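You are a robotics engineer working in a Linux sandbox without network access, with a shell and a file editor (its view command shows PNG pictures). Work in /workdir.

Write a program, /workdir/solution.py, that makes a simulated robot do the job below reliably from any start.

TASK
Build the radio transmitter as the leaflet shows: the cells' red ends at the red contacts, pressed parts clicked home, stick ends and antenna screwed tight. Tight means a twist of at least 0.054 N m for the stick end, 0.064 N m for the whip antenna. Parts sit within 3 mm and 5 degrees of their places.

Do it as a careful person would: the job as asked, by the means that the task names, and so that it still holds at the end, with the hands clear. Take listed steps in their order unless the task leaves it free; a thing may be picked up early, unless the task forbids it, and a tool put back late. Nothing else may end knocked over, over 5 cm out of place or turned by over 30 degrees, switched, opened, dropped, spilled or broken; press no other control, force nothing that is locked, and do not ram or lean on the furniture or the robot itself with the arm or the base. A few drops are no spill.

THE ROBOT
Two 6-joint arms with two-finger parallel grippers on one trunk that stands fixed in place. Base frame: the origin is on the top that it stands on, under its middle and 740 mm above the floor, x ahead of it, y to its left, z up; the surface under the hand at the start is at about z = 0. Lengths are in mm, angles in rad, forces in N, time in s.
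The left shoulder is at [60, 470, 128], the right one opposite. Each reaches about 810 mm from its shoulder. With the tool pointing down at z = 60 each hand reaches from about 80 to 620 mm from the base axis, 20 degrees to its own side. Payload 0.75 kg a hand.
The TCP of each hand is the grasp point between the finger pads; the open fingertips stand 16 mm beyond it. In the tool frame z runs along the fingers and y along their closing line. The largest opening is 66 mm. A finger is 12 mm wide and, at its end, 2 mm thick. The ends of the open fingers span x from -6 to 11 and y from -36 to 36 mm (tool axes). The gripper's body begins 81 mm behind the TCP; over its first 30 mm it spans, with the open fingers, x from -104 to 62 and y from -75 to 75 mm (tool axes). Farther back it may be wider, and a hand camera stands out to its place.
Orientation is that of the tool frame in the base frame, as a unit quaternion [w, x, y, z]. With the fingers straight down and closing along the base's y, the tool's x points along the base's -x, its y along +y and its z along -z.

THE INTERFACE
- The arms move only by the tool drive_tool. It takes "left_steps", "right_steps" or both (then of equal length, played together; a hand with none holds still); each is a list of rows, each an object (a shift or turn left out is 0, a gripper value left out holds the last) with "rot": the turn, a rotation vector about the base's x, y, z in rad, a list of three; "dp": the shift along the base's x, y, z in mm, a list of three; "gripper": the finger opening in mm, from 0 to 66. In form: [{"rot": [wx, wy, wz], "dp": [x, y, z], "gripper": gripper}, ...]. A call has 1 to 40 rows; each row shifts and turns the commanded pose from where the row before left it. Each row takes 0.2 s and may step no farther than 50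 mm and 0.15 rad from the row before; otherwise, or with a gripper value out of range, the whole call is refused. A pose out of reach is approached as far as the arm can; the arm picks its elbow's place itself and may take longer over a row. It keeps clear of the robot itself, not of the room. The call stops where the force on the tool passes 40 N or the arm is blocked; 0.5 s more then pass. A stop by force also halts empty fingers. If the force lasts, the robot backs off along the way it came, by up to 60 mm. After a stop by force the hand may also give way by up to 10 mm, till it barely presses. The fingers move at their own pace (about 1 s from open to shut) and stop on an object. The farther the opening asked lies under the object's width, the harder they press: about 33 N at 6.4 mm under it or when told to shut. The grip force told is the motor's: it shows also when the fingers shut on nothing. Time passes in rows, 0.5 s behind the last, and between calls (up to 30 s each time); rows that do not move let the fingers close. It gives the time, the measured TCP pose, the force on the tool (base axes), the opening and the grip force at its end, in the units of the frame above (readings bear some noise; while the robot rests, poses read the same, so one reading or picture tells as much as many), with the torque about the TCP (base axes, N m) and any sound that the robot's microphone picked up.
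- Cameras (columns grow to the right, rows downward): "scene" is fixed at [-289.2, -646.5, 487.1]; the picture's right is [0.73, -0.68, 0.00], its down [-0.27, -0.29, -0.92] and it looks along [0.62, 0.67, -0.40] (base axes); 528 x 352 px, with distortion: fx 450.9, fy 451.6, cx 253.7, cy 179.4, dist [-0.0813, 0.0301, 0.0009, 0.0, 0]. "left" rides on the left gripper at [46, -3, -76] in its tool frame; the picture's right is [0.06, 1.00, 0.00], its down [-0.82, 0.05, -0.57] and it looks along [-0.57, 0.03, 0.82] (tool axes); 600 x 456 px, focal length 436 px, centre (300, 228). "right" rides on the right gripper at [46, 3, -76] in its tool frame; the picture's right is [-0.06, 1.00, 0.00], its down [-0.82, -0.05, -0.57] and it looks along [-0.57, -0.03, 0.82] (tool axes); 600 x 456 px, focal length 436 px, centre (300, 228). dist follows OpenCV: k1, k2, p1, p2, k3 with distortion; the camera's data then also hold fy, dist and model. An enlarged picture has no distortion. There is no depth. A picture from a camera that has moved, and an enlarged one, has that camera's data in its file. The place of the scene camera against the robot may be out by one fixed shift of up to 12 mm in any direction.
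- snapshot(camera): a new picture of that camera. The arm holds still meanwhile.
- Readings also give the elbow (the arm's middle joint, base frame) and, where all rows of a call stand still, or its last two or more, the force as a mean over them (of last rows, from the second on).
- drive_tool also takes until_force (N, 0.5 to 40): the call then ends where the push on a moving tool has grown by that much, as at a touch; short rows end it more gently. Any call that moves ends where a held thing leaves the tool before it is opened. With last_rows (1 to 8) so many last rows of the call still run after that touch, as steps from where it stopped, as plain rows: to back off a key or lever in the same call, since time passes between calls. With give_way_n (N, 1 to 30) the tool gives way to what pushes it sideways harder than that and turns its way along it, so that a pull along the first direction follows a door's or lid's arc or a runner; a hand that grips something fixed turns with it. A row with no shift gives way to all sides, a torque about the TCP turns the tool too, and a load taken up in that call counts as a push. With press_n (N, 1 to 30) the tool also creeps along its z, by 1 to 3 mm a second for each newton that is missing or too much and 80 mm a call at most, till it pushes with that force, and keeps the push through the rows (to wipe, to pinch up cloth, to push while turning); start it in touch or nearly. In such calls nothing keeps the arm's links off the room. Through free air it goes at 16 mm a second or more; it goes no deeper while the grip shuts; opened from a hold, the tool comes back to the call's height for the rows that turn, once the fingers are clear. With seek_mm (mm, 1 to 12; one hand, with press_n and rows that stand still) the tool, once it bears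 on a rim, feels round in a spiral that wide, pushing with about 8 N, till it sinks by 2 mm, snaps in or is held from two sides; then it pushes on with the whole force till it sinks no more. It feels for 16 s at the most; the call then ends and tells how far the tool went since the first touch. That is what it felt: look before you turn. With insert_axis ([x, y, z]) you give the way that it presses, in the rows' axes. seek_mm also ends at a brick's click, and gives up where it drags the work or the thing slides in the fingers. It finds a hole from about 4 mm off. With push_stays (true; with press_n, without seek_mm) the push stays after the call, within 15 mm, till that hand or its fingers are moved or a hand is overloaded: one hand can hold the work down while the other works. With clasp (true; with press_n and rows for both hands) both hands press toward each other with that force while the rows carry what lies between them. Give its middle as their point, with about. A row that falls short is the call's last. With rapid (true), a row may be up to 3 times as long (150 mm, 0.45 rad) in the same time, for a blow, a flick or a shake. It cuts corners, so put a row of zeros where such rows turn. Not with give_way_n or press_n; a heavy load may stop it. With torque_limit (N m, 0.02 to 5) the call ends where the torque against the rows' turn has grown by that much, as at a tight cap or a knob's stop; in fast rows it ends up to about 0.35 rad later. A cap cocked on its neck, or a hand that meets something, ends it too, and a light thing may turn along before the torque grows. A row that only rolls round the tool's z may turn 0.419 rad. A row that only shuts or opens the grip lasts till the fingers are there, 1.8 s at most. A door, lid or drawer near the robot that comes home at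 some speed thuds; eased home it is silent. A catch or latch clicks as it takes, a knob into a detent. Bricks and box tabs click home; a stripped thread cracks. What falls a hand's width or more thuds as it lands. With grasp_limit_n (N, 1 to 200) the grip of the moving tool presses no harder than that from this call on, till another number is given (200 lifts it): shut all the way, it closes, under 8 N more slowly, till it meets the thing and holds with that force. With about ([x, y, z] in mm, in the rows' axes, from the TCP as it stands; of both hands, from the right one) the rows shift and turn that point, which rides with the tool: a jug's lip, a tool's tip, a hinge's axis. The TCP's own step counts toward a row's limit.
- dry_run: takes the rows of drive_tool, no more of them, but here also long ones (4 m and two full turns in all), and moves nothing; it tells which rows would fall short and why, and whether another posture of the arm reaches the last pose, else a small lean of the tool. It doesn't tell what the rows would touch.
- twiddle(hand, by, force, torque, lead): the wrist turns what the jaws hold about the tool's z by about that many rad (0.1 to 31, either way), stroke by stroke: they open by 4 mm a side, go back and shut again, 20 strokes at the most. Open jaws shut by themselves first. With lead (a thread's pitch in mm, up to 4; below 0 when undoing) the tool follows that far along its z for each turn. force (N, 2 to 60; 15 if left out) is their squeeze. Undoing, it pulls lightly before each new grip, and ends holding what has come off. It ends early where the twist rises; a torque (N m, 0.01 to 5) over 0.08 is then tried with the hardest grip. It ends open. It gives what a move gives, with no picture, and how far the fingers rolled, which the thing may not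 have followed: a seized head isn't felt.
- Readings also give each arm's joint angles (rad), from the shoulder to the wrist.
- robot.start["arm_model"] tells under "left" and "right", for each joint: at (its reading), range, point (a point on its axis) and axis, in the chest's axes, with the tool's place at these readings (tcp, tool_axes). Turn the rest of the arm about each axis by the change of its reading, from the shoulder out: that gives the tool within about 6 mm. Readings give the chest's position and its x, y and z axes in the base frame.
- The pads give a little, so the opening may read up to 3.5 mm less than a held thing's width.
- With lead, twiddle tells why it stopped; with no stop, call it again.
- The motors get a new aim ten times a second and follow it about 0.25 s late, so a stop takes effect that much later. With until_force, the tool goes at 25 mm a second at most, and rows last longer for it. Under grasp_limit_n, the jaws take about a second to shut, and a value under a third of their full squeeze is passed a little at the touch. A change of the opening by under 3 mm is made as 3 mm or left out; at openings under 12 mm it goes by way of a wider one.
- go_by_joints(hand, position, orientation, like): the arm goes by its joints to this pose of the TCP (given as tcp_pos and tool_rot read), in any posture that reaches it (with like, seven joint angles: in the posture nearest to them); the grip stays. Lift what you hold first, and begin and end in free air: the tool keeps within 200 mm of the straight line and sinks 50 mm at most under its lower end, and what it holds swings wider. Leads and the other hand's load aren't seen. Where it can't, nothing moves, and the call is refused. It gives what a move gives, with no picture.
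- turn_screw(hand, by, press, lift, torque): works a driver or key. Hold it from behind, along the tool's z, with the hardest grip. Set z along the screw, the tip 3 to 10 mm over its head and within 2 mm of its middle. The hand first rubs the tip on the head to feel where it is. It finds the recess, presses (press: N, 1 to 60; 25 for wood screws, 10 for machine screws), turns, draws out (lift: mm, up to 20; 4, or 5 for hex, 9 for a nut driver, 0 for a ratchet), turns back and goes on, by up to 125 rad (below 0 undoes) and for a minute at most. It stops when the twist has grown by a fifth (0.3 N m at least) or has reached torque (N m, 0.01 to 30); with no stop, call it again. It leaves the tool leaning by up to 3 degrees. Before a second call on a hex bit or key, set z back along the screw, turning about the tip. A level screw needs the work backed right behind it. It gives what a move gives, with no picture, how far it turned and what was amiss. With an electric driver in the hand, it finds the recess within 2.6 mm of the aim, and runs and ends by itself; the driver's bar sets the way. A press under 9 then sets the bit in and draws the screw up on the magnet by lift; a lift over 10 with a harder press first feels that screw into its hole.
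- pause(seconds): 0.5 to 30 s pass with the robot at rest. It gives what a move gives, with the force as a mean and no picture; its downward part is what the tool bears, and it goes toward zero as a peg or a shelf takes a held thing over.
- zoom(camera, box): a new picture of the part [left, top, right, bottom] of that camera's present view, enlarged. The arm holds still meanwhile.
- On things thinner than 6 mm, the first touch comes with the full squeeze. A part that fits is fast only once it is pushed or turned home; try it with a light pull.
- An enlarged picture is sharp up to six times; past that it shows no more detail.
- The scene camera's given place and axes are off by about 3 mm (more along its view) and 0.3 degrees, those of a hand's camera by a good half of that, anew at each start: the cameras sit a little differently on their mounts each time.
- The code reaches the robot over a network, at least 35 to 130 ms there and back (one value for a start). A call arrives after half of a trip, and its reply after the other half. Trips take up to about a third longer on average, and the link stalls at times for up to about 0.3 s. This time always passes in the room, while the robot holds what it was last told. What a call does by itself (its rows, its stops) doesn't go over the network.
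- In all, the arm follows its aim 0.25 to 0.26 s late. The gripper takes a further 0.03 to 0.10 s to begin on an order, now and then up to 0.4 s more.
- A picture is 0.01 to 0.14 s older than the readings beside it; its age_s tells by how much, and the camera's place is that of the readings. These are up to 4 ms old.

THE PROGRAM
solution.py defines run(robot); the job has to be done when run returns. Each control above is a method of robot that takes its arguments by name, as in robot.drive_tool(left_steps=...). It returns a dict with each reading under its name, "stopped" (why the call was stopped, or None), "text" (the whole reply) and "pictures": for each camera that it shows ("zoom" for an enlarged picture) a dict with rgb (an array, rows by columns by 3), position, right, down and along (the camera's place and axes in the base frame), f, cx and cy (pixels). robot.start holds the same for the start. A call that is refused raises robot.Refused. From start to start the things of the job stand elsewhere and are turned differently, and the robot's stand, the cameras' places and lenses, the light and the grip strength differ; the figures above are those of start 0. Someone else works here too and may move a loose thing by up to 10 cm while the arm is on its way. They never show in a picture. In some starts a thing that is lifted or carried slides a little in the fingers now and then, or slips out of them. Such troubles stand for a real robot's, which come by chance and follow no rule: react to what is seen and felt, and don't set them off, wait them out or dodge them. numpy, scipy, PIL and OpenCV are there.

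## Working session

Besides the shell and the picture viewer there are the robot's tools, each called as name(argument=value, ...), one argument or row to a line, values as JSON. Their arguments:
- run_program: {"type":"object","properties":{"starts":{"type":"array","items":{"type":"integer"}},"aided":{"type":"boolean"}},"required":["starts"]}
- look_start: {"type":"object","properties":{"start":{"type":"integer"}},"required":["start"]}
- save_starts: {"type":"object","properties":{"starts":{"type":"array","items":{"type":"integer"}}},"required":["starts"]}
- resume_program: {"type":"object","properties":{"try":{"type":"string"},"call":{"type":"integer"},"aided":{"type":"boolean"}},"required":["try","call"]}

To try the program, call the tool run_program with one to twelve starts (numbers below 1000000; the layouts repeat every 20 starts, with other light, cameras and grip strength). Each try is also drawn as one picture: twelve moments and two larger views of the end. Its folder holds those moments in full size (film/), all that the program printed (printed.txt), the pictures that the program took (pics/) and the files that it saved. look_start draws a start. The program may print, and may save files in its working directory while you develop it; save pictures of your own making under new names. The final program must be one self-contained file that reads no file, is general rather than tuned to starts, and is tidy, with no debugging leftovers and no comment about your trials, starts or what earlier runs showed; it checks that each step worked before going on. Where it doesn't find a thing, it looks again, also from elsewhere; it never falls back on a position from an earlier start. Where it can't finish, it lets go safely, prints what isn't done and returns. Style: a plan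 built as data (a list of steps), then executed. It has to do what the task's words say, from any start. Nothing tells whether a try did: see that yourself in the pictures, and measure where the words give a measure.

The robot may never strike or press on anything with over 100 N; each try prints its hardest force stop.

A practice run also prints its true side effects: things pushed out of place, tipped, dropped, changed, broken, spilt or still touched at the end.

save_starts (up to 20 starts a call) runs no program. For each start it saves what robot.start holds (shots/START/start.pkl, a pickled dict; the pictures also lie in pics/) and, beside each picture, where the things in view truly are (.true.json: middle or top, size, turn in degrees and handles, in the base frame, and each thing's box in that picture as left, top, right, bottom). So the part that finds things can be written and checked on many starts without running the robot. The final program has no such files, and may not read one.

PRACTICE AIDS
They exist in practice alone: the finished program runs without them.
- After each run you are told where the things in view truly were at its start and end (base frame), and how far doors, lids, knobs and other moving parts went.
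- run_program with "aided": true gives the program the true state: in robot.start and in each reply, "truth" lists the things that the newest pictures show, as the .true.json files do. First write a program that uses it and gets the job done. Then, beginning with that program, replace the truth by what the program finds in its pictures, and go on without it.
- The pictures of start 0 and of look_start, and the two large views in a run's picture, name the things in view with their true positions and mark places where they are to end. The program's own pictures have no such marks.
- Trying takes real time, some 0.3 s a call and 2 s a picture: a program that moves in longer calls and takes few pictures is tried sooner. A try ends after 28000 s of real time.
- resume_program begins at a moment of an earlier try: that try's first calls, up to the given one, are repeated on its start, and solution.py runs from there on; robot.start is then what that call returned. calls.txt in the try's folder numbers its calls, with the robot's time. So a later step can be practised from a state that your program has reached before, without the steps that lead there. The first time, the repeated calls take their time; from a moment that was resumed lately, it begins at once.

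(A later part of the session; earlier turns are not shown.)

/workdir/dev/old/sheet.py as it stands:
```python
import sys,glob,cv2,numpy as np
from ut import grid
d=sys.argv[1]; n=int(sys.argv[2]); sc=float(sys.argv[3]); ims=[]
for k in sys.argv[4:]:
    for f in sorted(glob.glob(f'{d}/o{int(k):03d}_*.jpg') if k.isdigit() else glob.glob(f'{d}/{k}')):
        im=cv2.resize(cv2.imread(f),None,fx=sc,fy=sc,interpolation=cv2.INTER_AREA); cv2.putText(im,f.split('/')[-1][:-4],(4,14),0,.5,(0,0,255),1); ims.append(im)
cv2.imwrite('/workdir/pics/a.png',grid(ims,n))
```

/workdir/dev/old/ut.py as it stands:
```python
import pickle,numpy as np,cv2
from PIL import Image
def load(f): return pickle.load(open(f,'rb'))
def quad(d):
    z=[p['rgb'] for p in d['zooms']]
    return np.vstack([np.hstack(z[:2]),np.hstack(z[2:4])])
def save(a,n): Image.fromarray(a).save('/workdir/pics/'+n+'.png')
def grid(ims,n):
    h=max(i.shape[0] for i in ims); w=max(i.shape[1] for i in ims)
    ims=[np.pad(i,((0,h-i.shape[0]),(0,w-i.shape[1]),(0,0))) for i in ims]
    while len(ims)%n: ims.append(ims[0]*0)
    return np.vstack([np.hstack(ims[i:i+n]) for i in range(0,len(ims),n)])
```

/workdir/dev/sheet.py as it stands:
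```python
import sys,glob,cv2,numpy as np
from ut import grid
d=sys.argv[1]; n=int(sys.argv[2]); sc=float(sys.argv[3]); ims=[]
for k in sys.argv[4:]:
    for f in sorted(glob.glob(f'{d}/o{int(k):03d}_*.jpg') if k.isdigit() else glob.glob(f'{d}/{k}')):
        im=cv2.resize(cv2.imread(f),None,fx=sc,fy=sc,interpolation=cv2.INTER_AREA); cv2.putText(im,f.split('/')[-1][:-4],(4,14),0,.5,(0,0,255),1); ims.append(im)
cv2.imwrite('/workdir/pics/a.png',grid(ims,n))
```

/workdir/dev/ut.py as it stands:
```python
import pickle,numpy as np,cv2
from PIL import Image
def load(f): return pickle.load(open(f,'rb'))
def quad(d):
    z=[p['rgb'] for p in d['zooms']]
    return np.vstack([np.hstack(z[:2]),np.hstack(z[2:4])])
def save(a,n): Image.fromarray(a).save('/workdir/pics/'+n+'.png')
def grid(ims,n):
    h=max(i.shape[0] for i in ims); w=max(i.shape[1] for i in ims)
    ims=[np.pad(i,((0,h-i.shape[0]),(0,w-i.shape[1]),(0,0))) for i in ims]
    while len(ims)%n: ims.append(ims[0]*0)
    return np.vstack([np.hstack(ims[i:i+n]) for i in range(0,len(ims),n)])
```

View /workdir/pics/a.png

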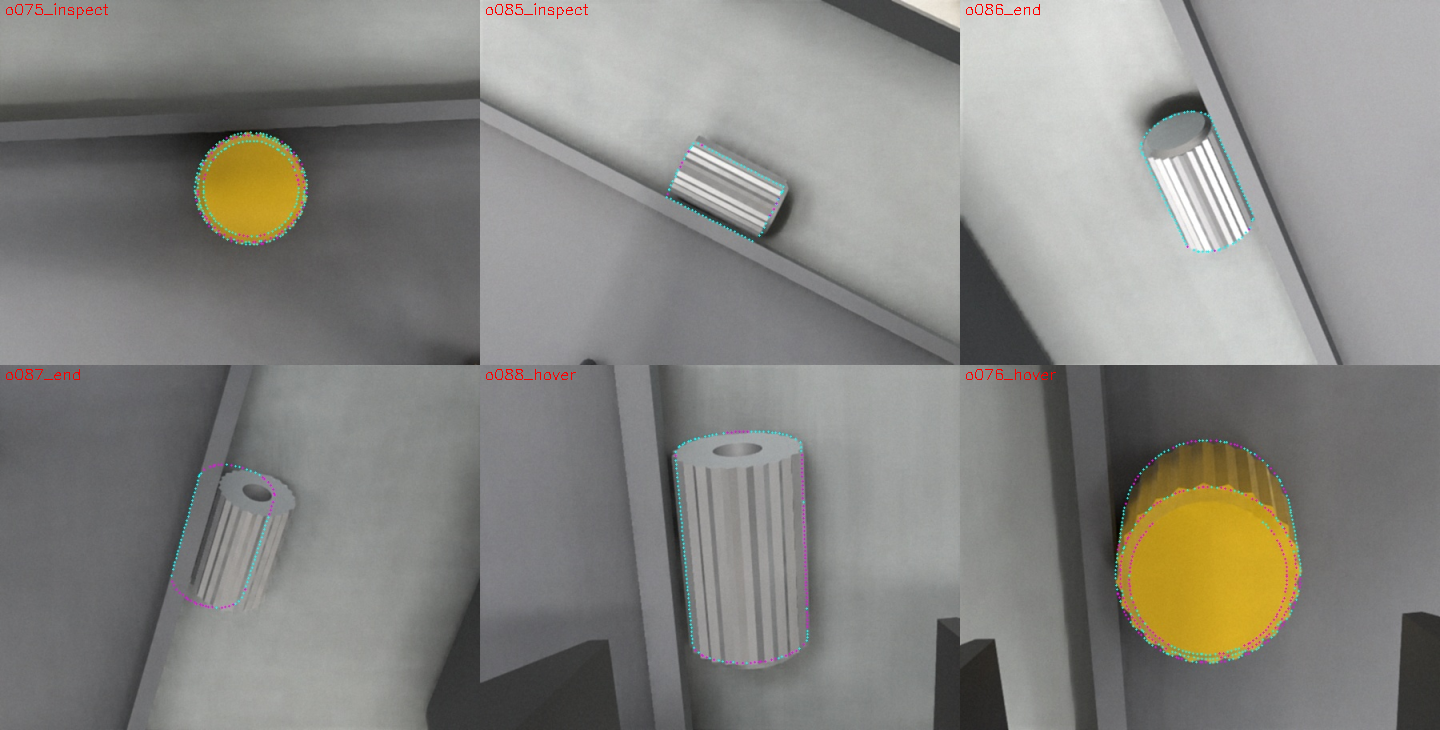

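```bash
cd /workdir; awk '/===== first stick/,0' runs/040_start58/log.txt | grep -v "press\|   down\|twist" | cut -c1-230 | head -130
```

```text
===== first stick end real 1027 cpu 35 sim 600.3 MB 340
STATE 12 call 540
candidates 0.0 [(1.18, 0.0, array([ 309., -162.])), (0.99, 0.0, array([ 288., -229.])), (1.36, 6, array([ 275., -213.]))]
inspect stick end 6 [ 274.63 -213.3     3.  ] [0.72 0.69 0.5  0.13 0.7  0.66 0.63 0.47 0.07 0.64] 0.72 100 [ 275.78 -210.91    3.  ] [  0.     0.   128.74]
      pic 86
   painted [1.]
      pic 87
      pic 88
ends [0.019, 0.318] [ 275.8  -211.58    3.94] 128.74
lean grasp -10.0 0.15
spot 0.68 [ 330. -396.    0.]
hover [7. 7.] 0.9 100 [-0.07  0.58  0.    0.    0.   -0.34] [ 275.73 -211.      3.94] [  0.     0.   -51.62]
      pic 89
gripped 10.6 12 [0.7 1.8 3.9]
   SAID right stopped in row 9 (right hand): the force on the tool changed by as much as was asked; the commanded pose now lies on the row's line, as far along as t
set down [ 2.49 -0.23 -3.15 -0.04  0.06 -0.02] [-0.9 -0.7  2.9] stopped in row 9 (right hand): the force on the tool changed by as much as was asked; the commanded pose now lies on the row's line, as far along as the tool got
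inspect stick end 6 [ 332.47 -396.24    0.  ] [ 0.43  0.    0.36  0.07  0.42  0.37 -0.06  0.31  0.02  0.36  0.31  0.37] 0.43 100 [ 332.58 -396.06    3.  ] [  0.     0.   135.81]
      pic 90
TROUBLE first stick end the stick end is not where it was put
case? right 0.65 0.9 207 [252.91 -21.54  -0.03] 179.0
candidates 0.0 [(1.21, 0.0, array([ 309., -162.])), (1.01, 0.0, array([ 510., -180.])), (1.21, 6, array([ 333., -395.])), (0.94, 6, array([493.,  37.]))]
inspect stick end 0.0 [ 309.41 -161.87    3.  ] [ 0.96  0.01  0.04  0.01  0.96  0.9   0.01 -0.02 -0.05  0.85] 0.96 130 [ 309.71 -161.34    3.47] [ 0.04 -0.05 -1.11]
      pic 91
   painted [1.]
choose 0.43 12 [ 2.12 -2.12 23.  ] [-0.71  0.71  0.  ] [-1.  0.  0.] pick alone 0.36
hover [7. 7.] 0.52 95 [-0.09 -0.32  0.48 -0.03  0.04 -0.18] [ 309.63 -161.66    3.95] [ 0.01 -0.   -1.29]
      pic 92
gripped 11.2 12 [1.3 1.9 5.6]
in hand 0.86 90 [-0.04 -0.39 -0.02  0.    0.47 -0.18] [ 2.68 -0.33 23.56] 11.2
      pic 93
sight [0.77] 166 [ 0.22  0.08 -0.38  0.03  0.05 -0.06]
      pic 94
in hand 0.83 91 [ 0.05  0.03 -0.16  0.14 -0.05  0.01] [ 2.73 -0.3  23.4 ] 11.2
      pic 95
sight [0.74] 163 [-0.31  0.04 -0.16 -0.01  0.02  0.1 ]
      pic 96
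   aim [ -0.45   0.3  -14.83  -0.1   -0.5   -0.  ]
sight [0.73] 198 [ 0.13 -0.04  0.16 -0.03  0.02  0.04]
      pic 97
set 0.67 103 [-0.18 -0.45  0.57  0.19 -0.19 -0.12]
      pic 98
sight [0.79] 304 [ 0.04  0.26  0.03 -0.05  0.    0.01]
      pic 99
regrip 11.2 [-1.01 -0.71 -0.82  1.3  -0.81  0.45]
sight [0.79] 322 [ 0.08 -0.26 -0.05 -0.03 -0.04 -0.04]
      pic 100
regrip 10.8 [-0.85 -0.48 -1.18  0.15 -0.01  0.52]
sight [0.8] 320 [-0.09 -0.16 -0.06 -0.05 -0.04 -0.07]
      pic 101
regrip 10.8 [ 0.5  -0.35 -1.21  1.49 -0.5   0.6 ]
sight [0.81] 328 [ 0.28  0.12  0.07 -0.01  0.    0.04]
      pic 102
regrip 10.8 [-0.51 -0.21 -0.9   1.41 -0.74  0.11]
   SAID right stopped in row 7 (right hand): the torque grew by the amount asked; the commanded pose is now the measured one
   SAID right stopped in row 3 (right hand): the torque grew by the amount asked; the commanded pose is now the measured one
sight [0.77] 209 [-0.19 -0.13 -0.02 -0.01  0.04 -0.06]
      pic 103
set 0.73 136 [-0.17  0.05 -0.43 -0.09  0.06  0.08]
      pic 104
===== second stick end real 1227 cpu 44 sim 774.2 MB 340
STATE 13 call 671
candidates 0.0 [(1.01, 0.0, array([ 510., -180.])), (0.93, 0.0, array([ 494., -167.])), (1.21, 6, array([ 333., -395.])), (0.94, 6, array([493.,  37.]))]
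inspect stick end 6 [ 333.33 -395.38    3.  ] [0.69 0.66 0.37 0.04 0.69 0.63 0.6  0.29 0.02 0.63 0.57 0.56] 0.69 100 [ 332.8 -396.8    3. ] [  0.     0.   134.66]
      pic 105
candidates 0.0 [(1.01, 0.0, array([ 510., -180.])), (0.94, 0.0, array([ 494., -167.])), (0.76, 0.0, array([501., -30.])), (1.23, 6, array([ 334., -395.])), (0.88, 6, array([ 470., -169.]))]
inspect stick end 6 [ 333.71 -395.26    3.  ] [ 0.54  0.    0.44  0.44  0.54  0.48 -0.06  0.34  0.37  0.48  0.42  0.36] 0.54 100 [ 332.51 -396.18    3.  ] [  0.    0.  135.1]
      pic 106
candidates 0.0 [(0.98, 0.0, array([ 511., -179.])), (0.91, 0.0, array([ 494., -166.])), (0.8, 0.0, array([ 383., -320.])), (0.74, 0.0, array([501., -30.])), (1.21, 6, array([ 333., -395.])), (0.92, 6, array([493.,  37.])), (0.87, 
inspect stick end 6 [ 333.2 -395.4    3. ] [ 0.48  0.    0.39  0.13  0.47  0.42 -0.06  0.42  0.06  0.41  0.36  0.29] 0.48 100 [ 332.56 -395.87    3.  ] [  0.     0.   135.15]
      pic 107
inspect stick end 0.0 [ 382.61 -319.81    3.  ] [ 0.25  0.05  0.05  0.    0.22  0.38  0.03 -0.01 -0.06  0.36  0.33  0.25] 0.38 47 [ 384.59 -318.59    3.96] [-4.19 -6.26  0.76]
      pic 108
TROUBLE second stick end the stick end is not to be seen
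case? right 0.63 0.88 199 [253.1  -21.61  -0.36] 178.99
candidates 0.0 [(1.01, 0.0, array([ 510., -180.])), (0.92, 0.0, array([ 494., -167.])), (1.19, 6, array([ 333., -395.])), (0.93, 6, array([492.,  36.]))]
inspect stick end 6 [ 333.05 -395.14    3.  ] [ 0.56  0.01  0.41  0.06  0.53  0.5  -0.05  0.39  0.06  0.47  0.44  0.4 ] 0.56 100 [ 332.61 -396.21    3.  ] [  0.     0.   134.99]
      pic 109
candidates 0.0 [(1.03, 0.0, array([ 510., -180.])), (0.93, 0.0, array([ 494., -167.])), (0.81, 0.0, array([501., -30.])), (1.19, 6, array([ 334., -395.])), (0.85, 6, array([ 470., -127.])), (0.85, 6, array([ 471., -169.]))]
inspect stick end 6 [ 333.88 -394.66    3.  ] [ 0.67  0.04  0.25  0.06  0.7   0.61 -0.02  0.28  0.1   0.64  0.55  0.5 ] 0.7 100 [ 332.9  -396.22    3.  ] [  0.     0.   135.07]
      pic 110
candidates 0.0 [(0.97, 0.0, array([ 510., -178.])), (0.93, 0.0, array([ 494., -166.])), (0.75, 0.0, array([ 382., -320.])), (0.72, 0.0, array([492., -12.])), (1.18, 6, array([ 334., -396.])), (0.92, 6, array([491.,  35.])), (0.86,
inspect stick end 6 [ 333.61 -395.58    3.  ] [ 0.56  0.01  0.48  0.05  0.56  0.5  -0.05  0.46  0.07  0.5   0.44  0.46] 0.56 100 [ 332.83 -396.08    3.  ] [  0.     0.   134.94]
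      pic 111
inspect stick end 0.0 [ 382.26 -320.11    3.  ] [ 0.16  0.03  0.    0.    0.25  0.31  0.03 -0.06 -0.06  0.37  0.14  0.33] 0.37 45 [ 384.81 -318.9     2.88] [-2.96 -6.48 -1.41]
      pic 112
TROUBLE second stick end the stick end is not to be seen
case? right 0.62 0.87 195 [252.72 -21.57  -0.45] 179.0
candidates 0.0 [(1.02, 0.0, array([ 512., -180.])), (0.9, 0.0, array([ 495., -167.])), (1.16, 6, array([ 333., -395.])), (0.83, 6, array([ 470., -168.]))]
inspect stick end 6 [ 333.06 -395.07    3.  ] [ 0.    0.35  0.27  0.06  0.35 -0.06  0.29  0.31  0.04  0.29 -0.12 -0.12] 0.35 100 [ 332.45 -395.95    3.  ] [  0.     0.   135.26]
      pic 113
candidates 0.0 [(1.01, 0.0, array([ 511., -179.])), (0.97, 0.0, array([ 494., -166.])), (0.77, 0.0, array([ 383., -320.])), (1.18, 6, array([ 334., -395.]))]
inspect stick end 6 [ 334.12 -394.88    3.  ] [0.56 0.08 0.45 0.44 0.56 0.5  0.02 0.46 0.43 0.5  0.44 0.37] 0.56 100 [ 332.72 -395.78    3.  ] [  0.     0.   135.09]
      pic 114
inspect stick end 0.0 [ 382.5  -319.97    3.  ] [ 0.46  0.09  0.    0.    0.39  0.39  0.05 -0.06 -0.06  0.42  0.31  0.26] 0.46 47 [ 385.07 -318.63    2.75] [0.   0.   0.69]
      pic 115
candidates 0.0 [(1.0, 0.0, array([ 511., -180.])), (0.94, 0.0, array([ 495., -167.])), (0.76, 0.0, array([ 383., -320.])), (0.74, 0.0, array([501., -31.])), (1.15, 6, array([ 334., -395.])), (0.88, 6, array([492.,  36.])), (0.88, 
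inspect stick end 0.0 [ 333.84 -395.2     3.  ] [ 0.38  0.    0.3   0.52  0.42  0.32 -0.06  0.33  0.43  0.36  0.26  0.25] 0.52 56 [ 331.47 -391.84    2.81] [ 0.   -0.    0.47]
      pic 116
inspect stick end 0.0 [ 442.52 -166.25    3.  ] [ 0.    0.12  0.45  0.49  0.   -0.06  0.06  0.44  0.44 -0.06 -0.12 -0.12] 0.49 62 [ 471.18 -142.25    3.45] [-1.69 -7.57  0.02]
      pic 117
inspect stick end 0.0 [ 382.66 -319.99    3.  ] [ 0.19  0.01  0.    0.01  0.19  0.3   0.01 -0.06 -0.05  0.17  0.28  0.27] 0.3 40 [ 385.93 -318.84    7.02] [-4.73  5.38 -0.84]
      pic 118
TROUBLE second stick end the stick end is not to be seen
case? right 0.65 0.88 195 [252.86 -21.57  -0.05] 178.95
candidates 0.0 [(1.04, 0.0, array([ 511., -181.])), (0.93, 0.0, array([ 495., -168.])), (1.17, 6, array([ 333., -395.])), (0.85, 6, array([ 471., -129.]))]
inspect stick end 0.0 [ 333.19 -395.44    3.  ] [ 0.4   0.01  0.4   0.46  0.41  0.34 -0.05  0.35  0.37  0.35  0.28  0.22] 0.46 51 [ 331.61 -392.03    2.89] [-0.01  0.    0.13]
      pic 119
candidates 0.0 [(1.02, 0.0, array([ 511., -180.])), (0.92, 0.0, array([ 494., -167.])), (0.79, 0.0, array([501., -31.])), (1.19, 6, array([ 334., -395.])), (0.93, 6, array([492.,  37.])), (0.88, 6, array([ 470., -168.]))]
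inspect stick end 0.0 [ 333.71 -394.99    3.  ] [ 0.44  0.    0.43  0.45  0.42  0.38 -0.06  0.35  0.43  0.36  0.32  0.2 ] 0.45 49 [ 331.65 -391.91    3.16] [-0.   -0.    0.03]
      pic 120
candidates 0.0 [(1.0, 0.0, array([ 511., -180.])), (0.92, 0.0, array([ 494., -167.])), (0.8, 0.0, array([ 386., -318.])), (0.73, 0.0, array([500., -30.])), (1.18, 6, array([ 333., -395.])), (0.85, 6, array([ 471., -169.])), (0.83,
inspect stick end 6 [ 333.13 -394.94    3.  ] [ 0.49  0.    0.44  0.4   0.49  0.43 -0.06  0.33  0.45  0.43  0.37  0.31] 0.49 100 [ 332.42 -396.23    3.  ] [  0.     0.   135.16]
      pic 121
inspect stick end 0.0 [ 385.69 -318.33    3.  ] [ 0.18  0.05  0.    0.    0.3   0.24  0.04 -0.06 -0.06  0.28  0.32  0.39] 0.39 56 [ 384.91 -318.83    7.33] [-4.99 -9.43  0.6 ]
      pic 122
TROUBLE second stick end the stick end is not to be seen
case? right 0.64 0.89 205 [252.8  -21.4    0.01] 178.99
candidates 0.0 [(1.0, 0.0, array([ 511., -180.])), (0.9, 0.0, array([ 494., -167.])), (1.18, 6, array([ 334., -395.])), (0.88, 6, array([ 470., -128.]))]
inspect stick end 6 [ 333.51 -395.13    3.  ] [ 0.54  0.    0.31  0.06  0.55  0.48 -0.06  0.29  0.04  0.49  0.42  0.39] 0.55 100 [ 332.59 -396.04    3.  ] [  0.     0.   135.11]
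      pic 123
candidates 0.0 [(0.99, 0.0, array([ 511., -179.])), (0.91, 0.0, array([ 494., -166.])), (0.81, 0.0, array([501., -30.])), (1.19, 6, array([ 333., -396.])), (0.91, 6, array([493.,  36.]))]
inspect stick end 0.0 [ 333.21 -395.65    3.  ] [ 0.4   0.    0.33  0.45  0.39  0.34 -0.06  0.33  0.43  0.33  0.28  0.24] 0.45 49 [ 331.6  -391.58    2.83] [0.   0.   0.17]
      pic 124
candidates 0.0 [(1.03, 0.0, array([ 511., -180.])), (0.96, 0.0, array([ 494., -167.])), (0.79, 0.0, array([ 382., -320.])), (1.19, 6, array([ 334., -396.])), (0.92, 6, array([492.,  35.])), (0.84, 6, array([ 443., -165.]))]
inspect stick end 6 [ 333.58 -395.82    3.  ] [ 0.56  0.01  0.48  0.07  0.54  0.5  -0.05  0.39  0.06  0.48  0.44  0.4 ] 0.56 100 [ 332.52 -396.13    3.  ] [  0.     0.   135.21]
      pic 125
inspect stick end 0.0 [ 442.91 -165.05    3.  ] [ 0.    0.23  0.56  0.51  0.   -0.06  0.17  0.51  0.45 -0.06 -0.12 -0.12] 0.56 58 [ 468.33 -159.31    3.32] [ 0.06  0.03 -0.36]
      pic 126
   painted [1.]
choose -1.04 12 [-3. -0. 23.] [1. 0. 0.] [-0.71 -0.71  0.  ] pick alone -1.0
```

```bash
cd /workdir/dev; python3 sheet.py ../runs/040_start58 3 0.8 86 90 105 113 126 89
```

```text
(no output)
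```

View /workdir/pics/a.png

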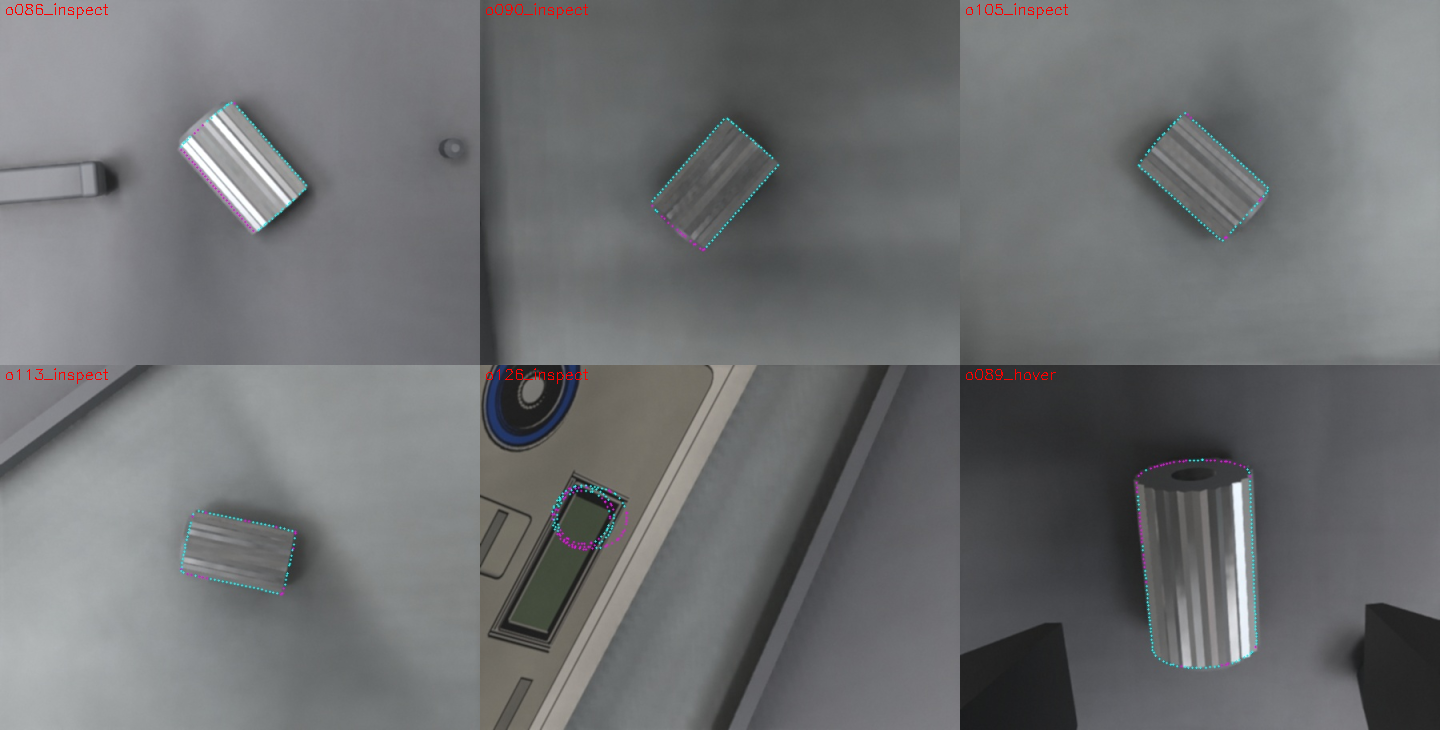

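```bash
cd /workdir; awk '/===== second trim/,0' runs/040_start59/log.txt | grep -v "press\|   down\|twist" | cut -c1-260 | head -30; echo; awk '/===== blue/,/===== screen/' runs/040_start59/log.txt | grep -v "twist" | cut -c1-200 | head -150
```

```text
===== second trim knob real 1015 cpu 40 sim 624.4 MB 340
STATE 11 call 576
candidates 0.0 [(0.88, 0.0, array([ 469., -354.])), (0.67, 0.0, array([ 429., -340.])), (0.87, 8.5, array([ 469., -354.])), (0.64, 8.5, array([ 429., -339.]))]
inspect trim knob 0.0 [ 428.67 -340.47    3.  ] [0.33 0.07 0.34 0.31 0.06 0.31 0.33 0.3  0.05 0.04 0.31 0.3 ] 0.34 55 [ 429.89 -341.31    2.85] [-0.    0.   -2.89]
      pic 84
inspect trim knob 0.0 [ 428.71 -338.98    3.  ] [0.06 0.39 0.11 0.03 0.32 0.03 0.   0.01 0.31 0.27 0.04 0.03] 0.39 65 [ 430.17 -342.45    1.84] [-0.01 -0.01 -3.89]
      pic 85
candidates 0.0 [(0.88, 0.0, array([ 469., -354.])), (0.69, 0.0, array([ 429., -340.])), (0.86, 8.5, array([ 469., -354.])), (0.62, 8.5, array([ 429., -340.]))]
inspect trim knob 0.0 [ 429.   -340.29    3.  ] [0.35 0.09 0.32 0.36 0.07 0.32 0.33 0.22 0.03 0.01 0.24 0.21] 0.36 70 [ 429.79 -341.92   -0.73] [-0.56 -1.1  -6.34]
      pic 86
inspect trim knob 0.0 [ 429.03 -340.29    3.  ] [0.04 0.32 0.08 0.02 0.33 0.05 0.02 0.02 0.35 0.18 0.03 0.02] 0.35 77 [ 424.15 -345.13    1.24] [-15.85  20.    -2.25]
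      pic 87
candidates 0.0 [(0.88, 0.0, array([ 470., -354.])), (0.68, 0.0, array([ 429., -340.])), (0.86, 8.5, array([ 468., -354.])), (0.62, 8.5, array([ 429., -340.]))]
inspect trim knob 0.0 [ 429.3  -340.23    3.  ] [0.33 0.12 0.37 0.27 0.07 0.3  0.1  0.18 0.04 0.01 0.27 0.19] 0.37 62 [ 430.16 -341.64    2.26] [0.   0.   2.37]
      pic 88
inspect trim knob 0.0 [ 429.34 -340.23    3.  ] [ 0.04  0.33  0.11  0.03  0.31  0.09 -0.    0.02  0.33  0.26  0.04  0.02] 0.33 54 [ 429.74 -341.4     2.1 ] [-0.01 -0.   -4.33]
      pic 89
TROUBLE second trim knob the trim knob is not to be seen
case? right 0.67 0.9 203 [254.7  -22.95   0.62] -179.15
candidates 0.0 [(0.88, 0.0, array([ 469., -355.])), (0.66, 0.0, array([ 430., -340.])), (0.85, 8.5, array([ 469., -355.])), (0.63, 8.5, array([ 428., -339.]))]
inspect trim knob 0.0 [ 429.86 -340.11    3.  ] [0.3  0.06 0.32 0.23 0.04 0.3  0.26 0.19 0.01 0.01 0.28 0.26] 0.32 53 [ 429.43 -341.3     1.8 ] [-0.01  0.   -2.3 ]
      pic 90
inspect trim knob 0.0 [ 428.39 -338.62    3.  ] [0.08 0.26 0.08 0.08 0.26 0.06 0.04 0.02 0.26 0.17 0.02 0.02] 0.26 43 [ 429.8  -342.17    2.67] [ 0.  -0.  -2.1]
      pic 91
candidates 0.0 [(0.87, 0.0, array([ 470., -353.])), (0.67, 0.0, array([ 430., -340.])), (0.86, 8.5, array([ 469., -355.])), (0.62, 8.5, array([ 428., -339.]))]
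inspect trim knob 0.0 [ 429.53 -340.27    3.  ] [0.39 0.05 0.38 0.34 0.06 0.34 0.28 0.25 0.02 0.01 0.34 0.26] 0.39 64 [ 429.07 -341.58    1.84] [ 0.03  0.01 -5.77]
      pic 92
inspect trim knob 0.0 [ 428.05 -338.77    3.  ] [0.1  0.39 0.02 0.06 0.3  0.04 0.04 0.02 0.25 0.29 0.   0.01] 0.39 63 [ 429.94 -342.39    2.28] [-0.   -0.    5.82]
      pic 93
candidates 0.0 [(0.86, 0.0, array([ 469., -354.])), (0.67, 0.0, array([ 429., -341.])), (0.83, 8.5, array([ 469., -354.])), (0.65, 8.5, array([ 429., -339.]))]

===== blue gimbal real 434 cpu 20 sim 294.2 MB 315
STATE 7 call 269
candidates 0.0 [(0.57, 0.0, array([ 426., -279.]))]
inspect blue gimbal 0.0 [ 426.14 -279.25    3.  ] [0.85 0.04 0.28 0.78 0.   0.44] 0.85 263 [ 423.47 -276.79    5.41] [-0.06  0.15  4.8 ]
      pic 38
   painted [1.   0.86]
choose 0.19 45.8 [-6.87 -0.   25.76] [0.97 0.   0.25] [1. 0. 0.] pick alone 0.16
hover [7. 7.] 0.83 337 [ 0.3  -0.02  0.28  0.09 -0.25  0.01] [ 423.77 -276.81    5.69] [ 0.03 -0.1   4.81]
      pic 39
   down 15 [-0.11  0.46 -0.73  0.16 -0.03 -0.08] [0.  0.6 2.7] 0.0
   down 5 [ 0.07  0.98  0.08  0.2  -0.06  0.13] [0.6 0.7 2.2] 0.0
   down 0 [ 0.32  0.58 -0.49  0.18 -0.05  0.19] [1.5 1.2 3.6] 1.3
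gripped 45.0 45.8 [-0.7 -1.2  3.5]
   SAID right stopped in row 4 (right hand): the held thing left the tool; the commanded pose is now the measured one
TROUBLE blue gimbal the blue gimbal slipped out of the fingers
case? right 0.55 0.71 314 [254.26 -21.73   0.71] -179.27
candidates 0.0 [(0.58, 0.0, array([ 419., -273.]))]
inspect blue gimbal 0.0 [ 418.86 -273.1     3.  ] [0.89 0.12 0.89 0.83 0.08 0.83] 0.89 253 [ 416.93 -271.88    5.52] [ 0.06  0.17 67.24]
      pic 40
   painted [1.   0.86]
choose 0.18 45.8 [-0.    6.87 25.76] [ 0.   -0.97  0.25] [0. 1. 0.] pick alone 0.14
hover [7. 7.] 0.81 317 [ 0.34  0.18 -0.09  0.06 -0.18  0.  ] [ 417.27 -271.7     5.44] [ 0.   -0.02 67.24]
      pic 41
   down 15 [ 0.56  1.05 -0.71 -0.08  0.06 -0.14] [0.8 0.4 3.1] 0.8
   down 5 [ 0.39  0.74 -0.26 -0.04  0.11 -0.03] [0.9 0.4 2.6] 0.0
   down 0 [-0.17  0.65  0.58 -0.08  0.07  0.08] [1.3 0.6 2.3] 0.0
gripped 45.0 45.8 [1.4 1.  5.6]
in hand 0.66 339 [-1.25 -0.72  5.72  0.14 -2.89 -0.21] [-0.71 -0.75 33.04] 45.0
      pic 42
sight [0.83] 542 [-0.46 -0.32 -0.62  0.01 -0.03 -0.02]
      pic 43
TROUBLE blue gimbal the blue gimbal has slid too far in the fingers
spot 0.71 [ 384. -450.    0.]
   down 14 [ 0.94  0.49  0.62  0.14 -0.13 -0.01] [ 1.1 -0.3  3.6] 0.9
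   down 9 [-0.26  0.29 -0.24  0.08 -0.05 -0.07] [1.2 0.5 3.2] 0.1
   SAID right stopped in row 9 (right hand): the force on the tool changed by as much as was asked; the commanded pose now lies on the row's line, as far along as t
set down [ 2.04  0.01  0.31  0.22 -0.5  -0.44] [ 3.1 -0.3  0. ] stopped in row 9 (right hand): the force on the tool changed by as much as was asked; the commanded pose now lies on the row's line, as 
case? right 0.51 0.79 341 [254.2  -22.01   0.63] -179.24
candidates 0.0 [(0.57, 0.0, array([ 386., -452.]))]
inspect blue gimbal 0.0 [ 386.38 -451.7     3.  ] [ 0.9   0.01  0.9   0.85 -0.01  0.85] 0.9 239 [ 386.6  -451.17    0.3 ] [ 0.02  0.05 22.03]
      pic 44
   painted [1.   0.85]
choose 0.33 45.8 [-6.87 -0.   25.76] [0.97 0.   0.25] [1. 0. 0.] pick alone 0.28
hover [7. 7.] 0.83 316 [-0.15  0.4  -0.04  0.08 -0.3   0.03] [ 386.45 -450.77    0.25] [ 0.05 -0.26 22.07]
      pic 45
   down 15 [-0.55 -0.03  0.97 -0.08  0.32 -0.21] [1.3 0.4 2.8] 0.0
   down 5 [-0.7   0.75 -1.34 -0.01  0.28 -0.24] [ 0.9 -1.   3.5] 0.4
   down 0 [ 0.01  0.86 -1.56 -0.02  0.51 -0.04] [ 0.2 -0.4  2.7] 0.0
gripped 45.0 45.8 [ 1.9 -0.4  8.1]
in hand 0.6 311 [-0.8  -0.99  3.75  0.92 -1.46 -0.17] [-0.24 -0.91 28.81] 45.0
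      pic 46
sight [0.83] 575 [-0.41 -0.24 -0.6   0.   -0.04 -0.06]
      pic 47
   down 28 [ 1.41  0.02  0.62 -0.58 -1.71  0.29] [-0.2  0.5  2.1] 0.0
   down 20 [-0.47 -0.52  0.17 -0.57 -1.76  0.32] [0.8 0.8 3.4] 0.2
   down 14 [-0.65  0.37  0.73 -0.56 -1.7   0.27] [0.7 0.4 3. ] 0.0
in hand 0.64 348 [-0.18  0.01  0.04 -0.04 -0.37  0.02] [-0.43 -0.9  28.86] 45.0
      pic 48
sight [0.78] 443 [-0.14  0.3   0.03 -0.02  0.01  0.04]
      pic 49
   aim [  0.98   0.44 -13.62   0.59   2.07  -0.27]
   down 11.5 [-0.93 -0.25 -1.1  -0.74 -2.04  0.18] [ 0.2 -1.5  1.7] 0.0
   down 10.6 [-0.94 -0.19 -0.27 -0.72 -2.04  0.24] [-0.2 -1.3  2.3] 0.0
   down 9.8 [-1.03 -0.7  -1.78 -0.98 -1.91  0.35] [-3.  -6.7 -0.7] 0.0
   down 9.2 [-0.92 -0.39 -1.52 -0.99 -1.9   0.35] [-3.1 -8.1  0. ] 0.0
   down 8.7 [ 0.6   0.24 -1.72 -0.92 -1.91  0.31] [-4.5 -7.9  0. ] 0.0
   down 7.5 [ 0.71  0.37 -0.41 -0.88 -1.92  0.42] [-2.  -4.5 -0.2] 0.0
   down 5.5 [ 0.79  0.36  1.51 -0.88 -1.92  0.41] [-0.7 -2.6  2. ] 0.0
   press 1.4 7.05 [212.23 -41.02] [-0.4 -1.3  1.5] 45.0
   press 3.12 6.44 [211.96 -41.1 ] [-0.1  2.   2.8] 45.0
   press 1.41 2.3 [210.36 -42.08] [-2.8 -1.7  0.9] 45.0
   press 1.86 1.29 [210.63 -41.41] [ 0.1 -0.2  2.6] 45.0
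   press 3.1 0.83 [210.59 -41.31] [ 1.3 -0.3  6.9] 45.0
   press 4.78 0.43 [210.88 -41.46] [-0.4 -0.4  7.6] 45.0
   press 6.79 0.31 [211.  -41.3] [ 0.3 -1.1 11.3] 45.0
   press 8.52 -0.25 [211.2  -41.18] [-0.9 -3.7 12.2] 45.0
   press 10.46 -0.38 [211.27 -41.13] [ 0.9  1.2 16.2] 45.0
   press 12.67 -0.4 [211.26 -41.27] [-3.3 -5.5 16.2] 45.0
pressed -0.4 []
sight [0.78] 628 [ 0.27 -0.13 -0.06 -0.01  0.03  0.01]
      pic 50
set 0.68 366 [-0.33 -0.43 -0.77 -0.13 -0.17  0.21]
      pic 51
===== face plate real 678 cpu 30 sim 414.6 MB 326
STATE 8 call 375
case? left 0.47 0.71 356 [254.16 -21.7   -0.28] -179.22
candidates 0.0 [(0.74, 0.0, array([374., 225.]))]
inspect face plate 0.0 [373.93 224.75  11.  ] [0.97 0.47 0.97 0.91 0.42 0.91] 0.97 363 [375.01 225.33  13.92] [  0.14  -0.01 -99.07]
      pic 52
   painted [1.]
choose 0.41 24 [ 0.  0. 22.] [-0.  1.  0.] [1. 0. 0.] pick alone 0.31
hover [7. 7.] 0.86 226 [ 0.04  0.02 -0.57 -0.05  0.19  0.02] [375.05 225.35  13.36] [ -0.06   0.09 -99.05]
      pic 53
   down 15 [-0.59  0.59  1.25  0.04  0.1  -0.08] [0.7 0.2 3.3] 0.1
   down 5 [-0.67  0.71 -1.78  0.06  0.13 -0.07] [ 0.9 -0.3  3.1] 0.0
   down 0 [-0.49  0.46 -0.81  0.17  0.27 -0.08] [-1.2  1.2  1.8] 0.0
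gripped 23.0 24 [-3.7  3.   3. ]
in hand 0.97 252 [-0.32 -0.29 -1.48  0.07  0.1   0.05] [ 0.35 -0.24 19.7 ] 23.0
      pic 54
sight [0.82] 187 [-0.52  0.18 -0.94  0.03 -0.05 -0.32]
      pic 55
   down 28 [-0.15  0.73  1.   -0.22  0.07  0.21] [  3.6 -10.9  -0.3] 0.0
   down 20 [ 0.02  0.25  3.63 -0.65 -0.1   0.2 ] [ 3.7 -8.4  1.1] 0.0
   down 14 [ 0.09 -0.06  4.18 -1.05 -0.25  0.2 ] [ 2.  -5.6  2.3] 0.0
in hand 0.94 244 [-0.01  0.    0.03  0.01 -0.02 -0.02] [ 0.34 -0.24 19.73] 23.0
      pic 56
sight [0.77] 193 [-0.01  0.17  0.06 -0.02 -0.05  0.01]
      pic 57
   aim [ -0.17   0.7  -17.92   1.1    0.17  -0.23]
   down 11.5 [-1.82  1.61 -0.29  0.38 -0.06  0.21] [-4.  10.9 -1.3] 0.0
   down 10.6 [-1.01 -0.22 -0.1   0.4  -0.06  0.22] [-4.4 11.  -1.5] 0.0
   down 9.8 [-0.91 -0.42 -0.25  0.46 -0.03  0.22] [-4.6 11.6 -1.5] 0.0
   down 9.2 [-0.47 -0.34  0.3   0.46 -0.05  0.14] [-3.9  9.1 -0.6] 0.0
   down 8.7 [-0.2  -0.25  0.8   0.47 -0.06  0.17] [-3.2  8.5 -0.1] 0.0
   down 7.5 [ 0.34 -0.3   1.    0.48 -0.03  0.23] [-2.9  4.8  0. ] 0.0
   down 5.5 [ 1.05 -2.03  2.57 -0.01 -0.22  0.12] [-0.4 -0.6  3.1] 0.0
   press 0.87 7.81 [254.42 -23.36] [ 1.6 -6.1  9.2] 23.0
   press 2.4 7.64 [254.38 -23.39] [-3.9  7.3  5.5] 23.0
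   press 4.03 7.54 [254.42 -23.26] [ 1.3 -5.6 12.1] 23.0
   press 5.75 7.52 [254.34 -23.2 ] [ 0.2 -2.1 11.7] 23.0
   press 7.42 7.4 [254.49 -22.98] [ 1.9 -6.  16.2] 23.0
   press 8.26 6.13 [254.15 -22.81] [-1.2  1.2 14.1] 23.2
pressed 6.13 []
in hand 0.95 248 [ 0.04 -0.23 -0.39  1.54  0.05  0.05] [ 0.38 -0.47 19.35] 23.2
      pic 58
sight [0.82] 186 [ 0.02 -0.01 -0.16 -0.01 -0.06  0.18]
      pic 59
   down 28 [-1.45 -2.89 11.59 -1.11 -0.66 -0.2 ] [ 3.3 -5.2  0.9] 0.0
   down 20 [-0.13  1.02  1.3  -1.16 -0.59  0.09] [ 2.6 -7.   0.5] 0.0
   down 14 [ 0.77  0.03  4.47 -1.67 -0.81  0.15] [ 1.2 -4.6  1.6] 0.0
in hand 0.94 249 [-0.01 -0.    0.07  0.01 -0.05 -0.  ] [ 0.36 -0.47 19.41] 23.2
      pic 60
sight [0.77] 195 [-0.21  0.18  0.17 -0.03  0.    0.02]
      pic 61
   aim [ -0.84   0.68 -17.83   1.66   0.75  -0.06]
   down 11.5 [-0.54  2.29 -0.65 -0.09 -0.09  0.13] [-3.6 11.3 -1.7] 0.0
   down 10.6 [ 0.23 -0.09 -0.67 -0.1  -0.09  0.11] [-3.9 11.1 -1.8] 0.0
   down 7.5 [ 0.17 -0.04  2.47 -0.06 -0.07  0.1 ] [-1.3  5.1 -0.2] 0.0
   down 5.5 [ 0.82 -1.43  2.41 -0.48 -0.24  0.13] [ 0.2 -1.5  2.7] 2.2
   press 0.99 7.53 [254.19 -22.51] [ 2.1 -4.6  8.9] 23.2
   press 2.59 7.54 [254.28 -22.5 ] [-2.7  5.4  5.2] 23.2
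   press 4.35 7.54 [254.28 -22.5 ] [-3.7  8.4  8.3] 23.2
   press 5.98 7.33 [254.29 -22.54] [ 1.3 -4.9 12.8] 23.2
   press 7.68 7.33 [254.29 -22.54] [-3.7  8.2 13.1] 23.2
   press 9.51 7.41 [254.44 -22.54] [-0.7  3.2 14.7] 23.2
pressed 7.41 []
TROUBLE face plate the face plate doesn't enter its seat
case? right 0.48 0.65 297 [254.32 -21.68   0.4 ] -179.2
in hand 0.97 251 [-0.24  0.21  2.43 -1.51  1.18 -0.27] [ 0.12 -0.26 21.84] 23.0
      pic 62
```

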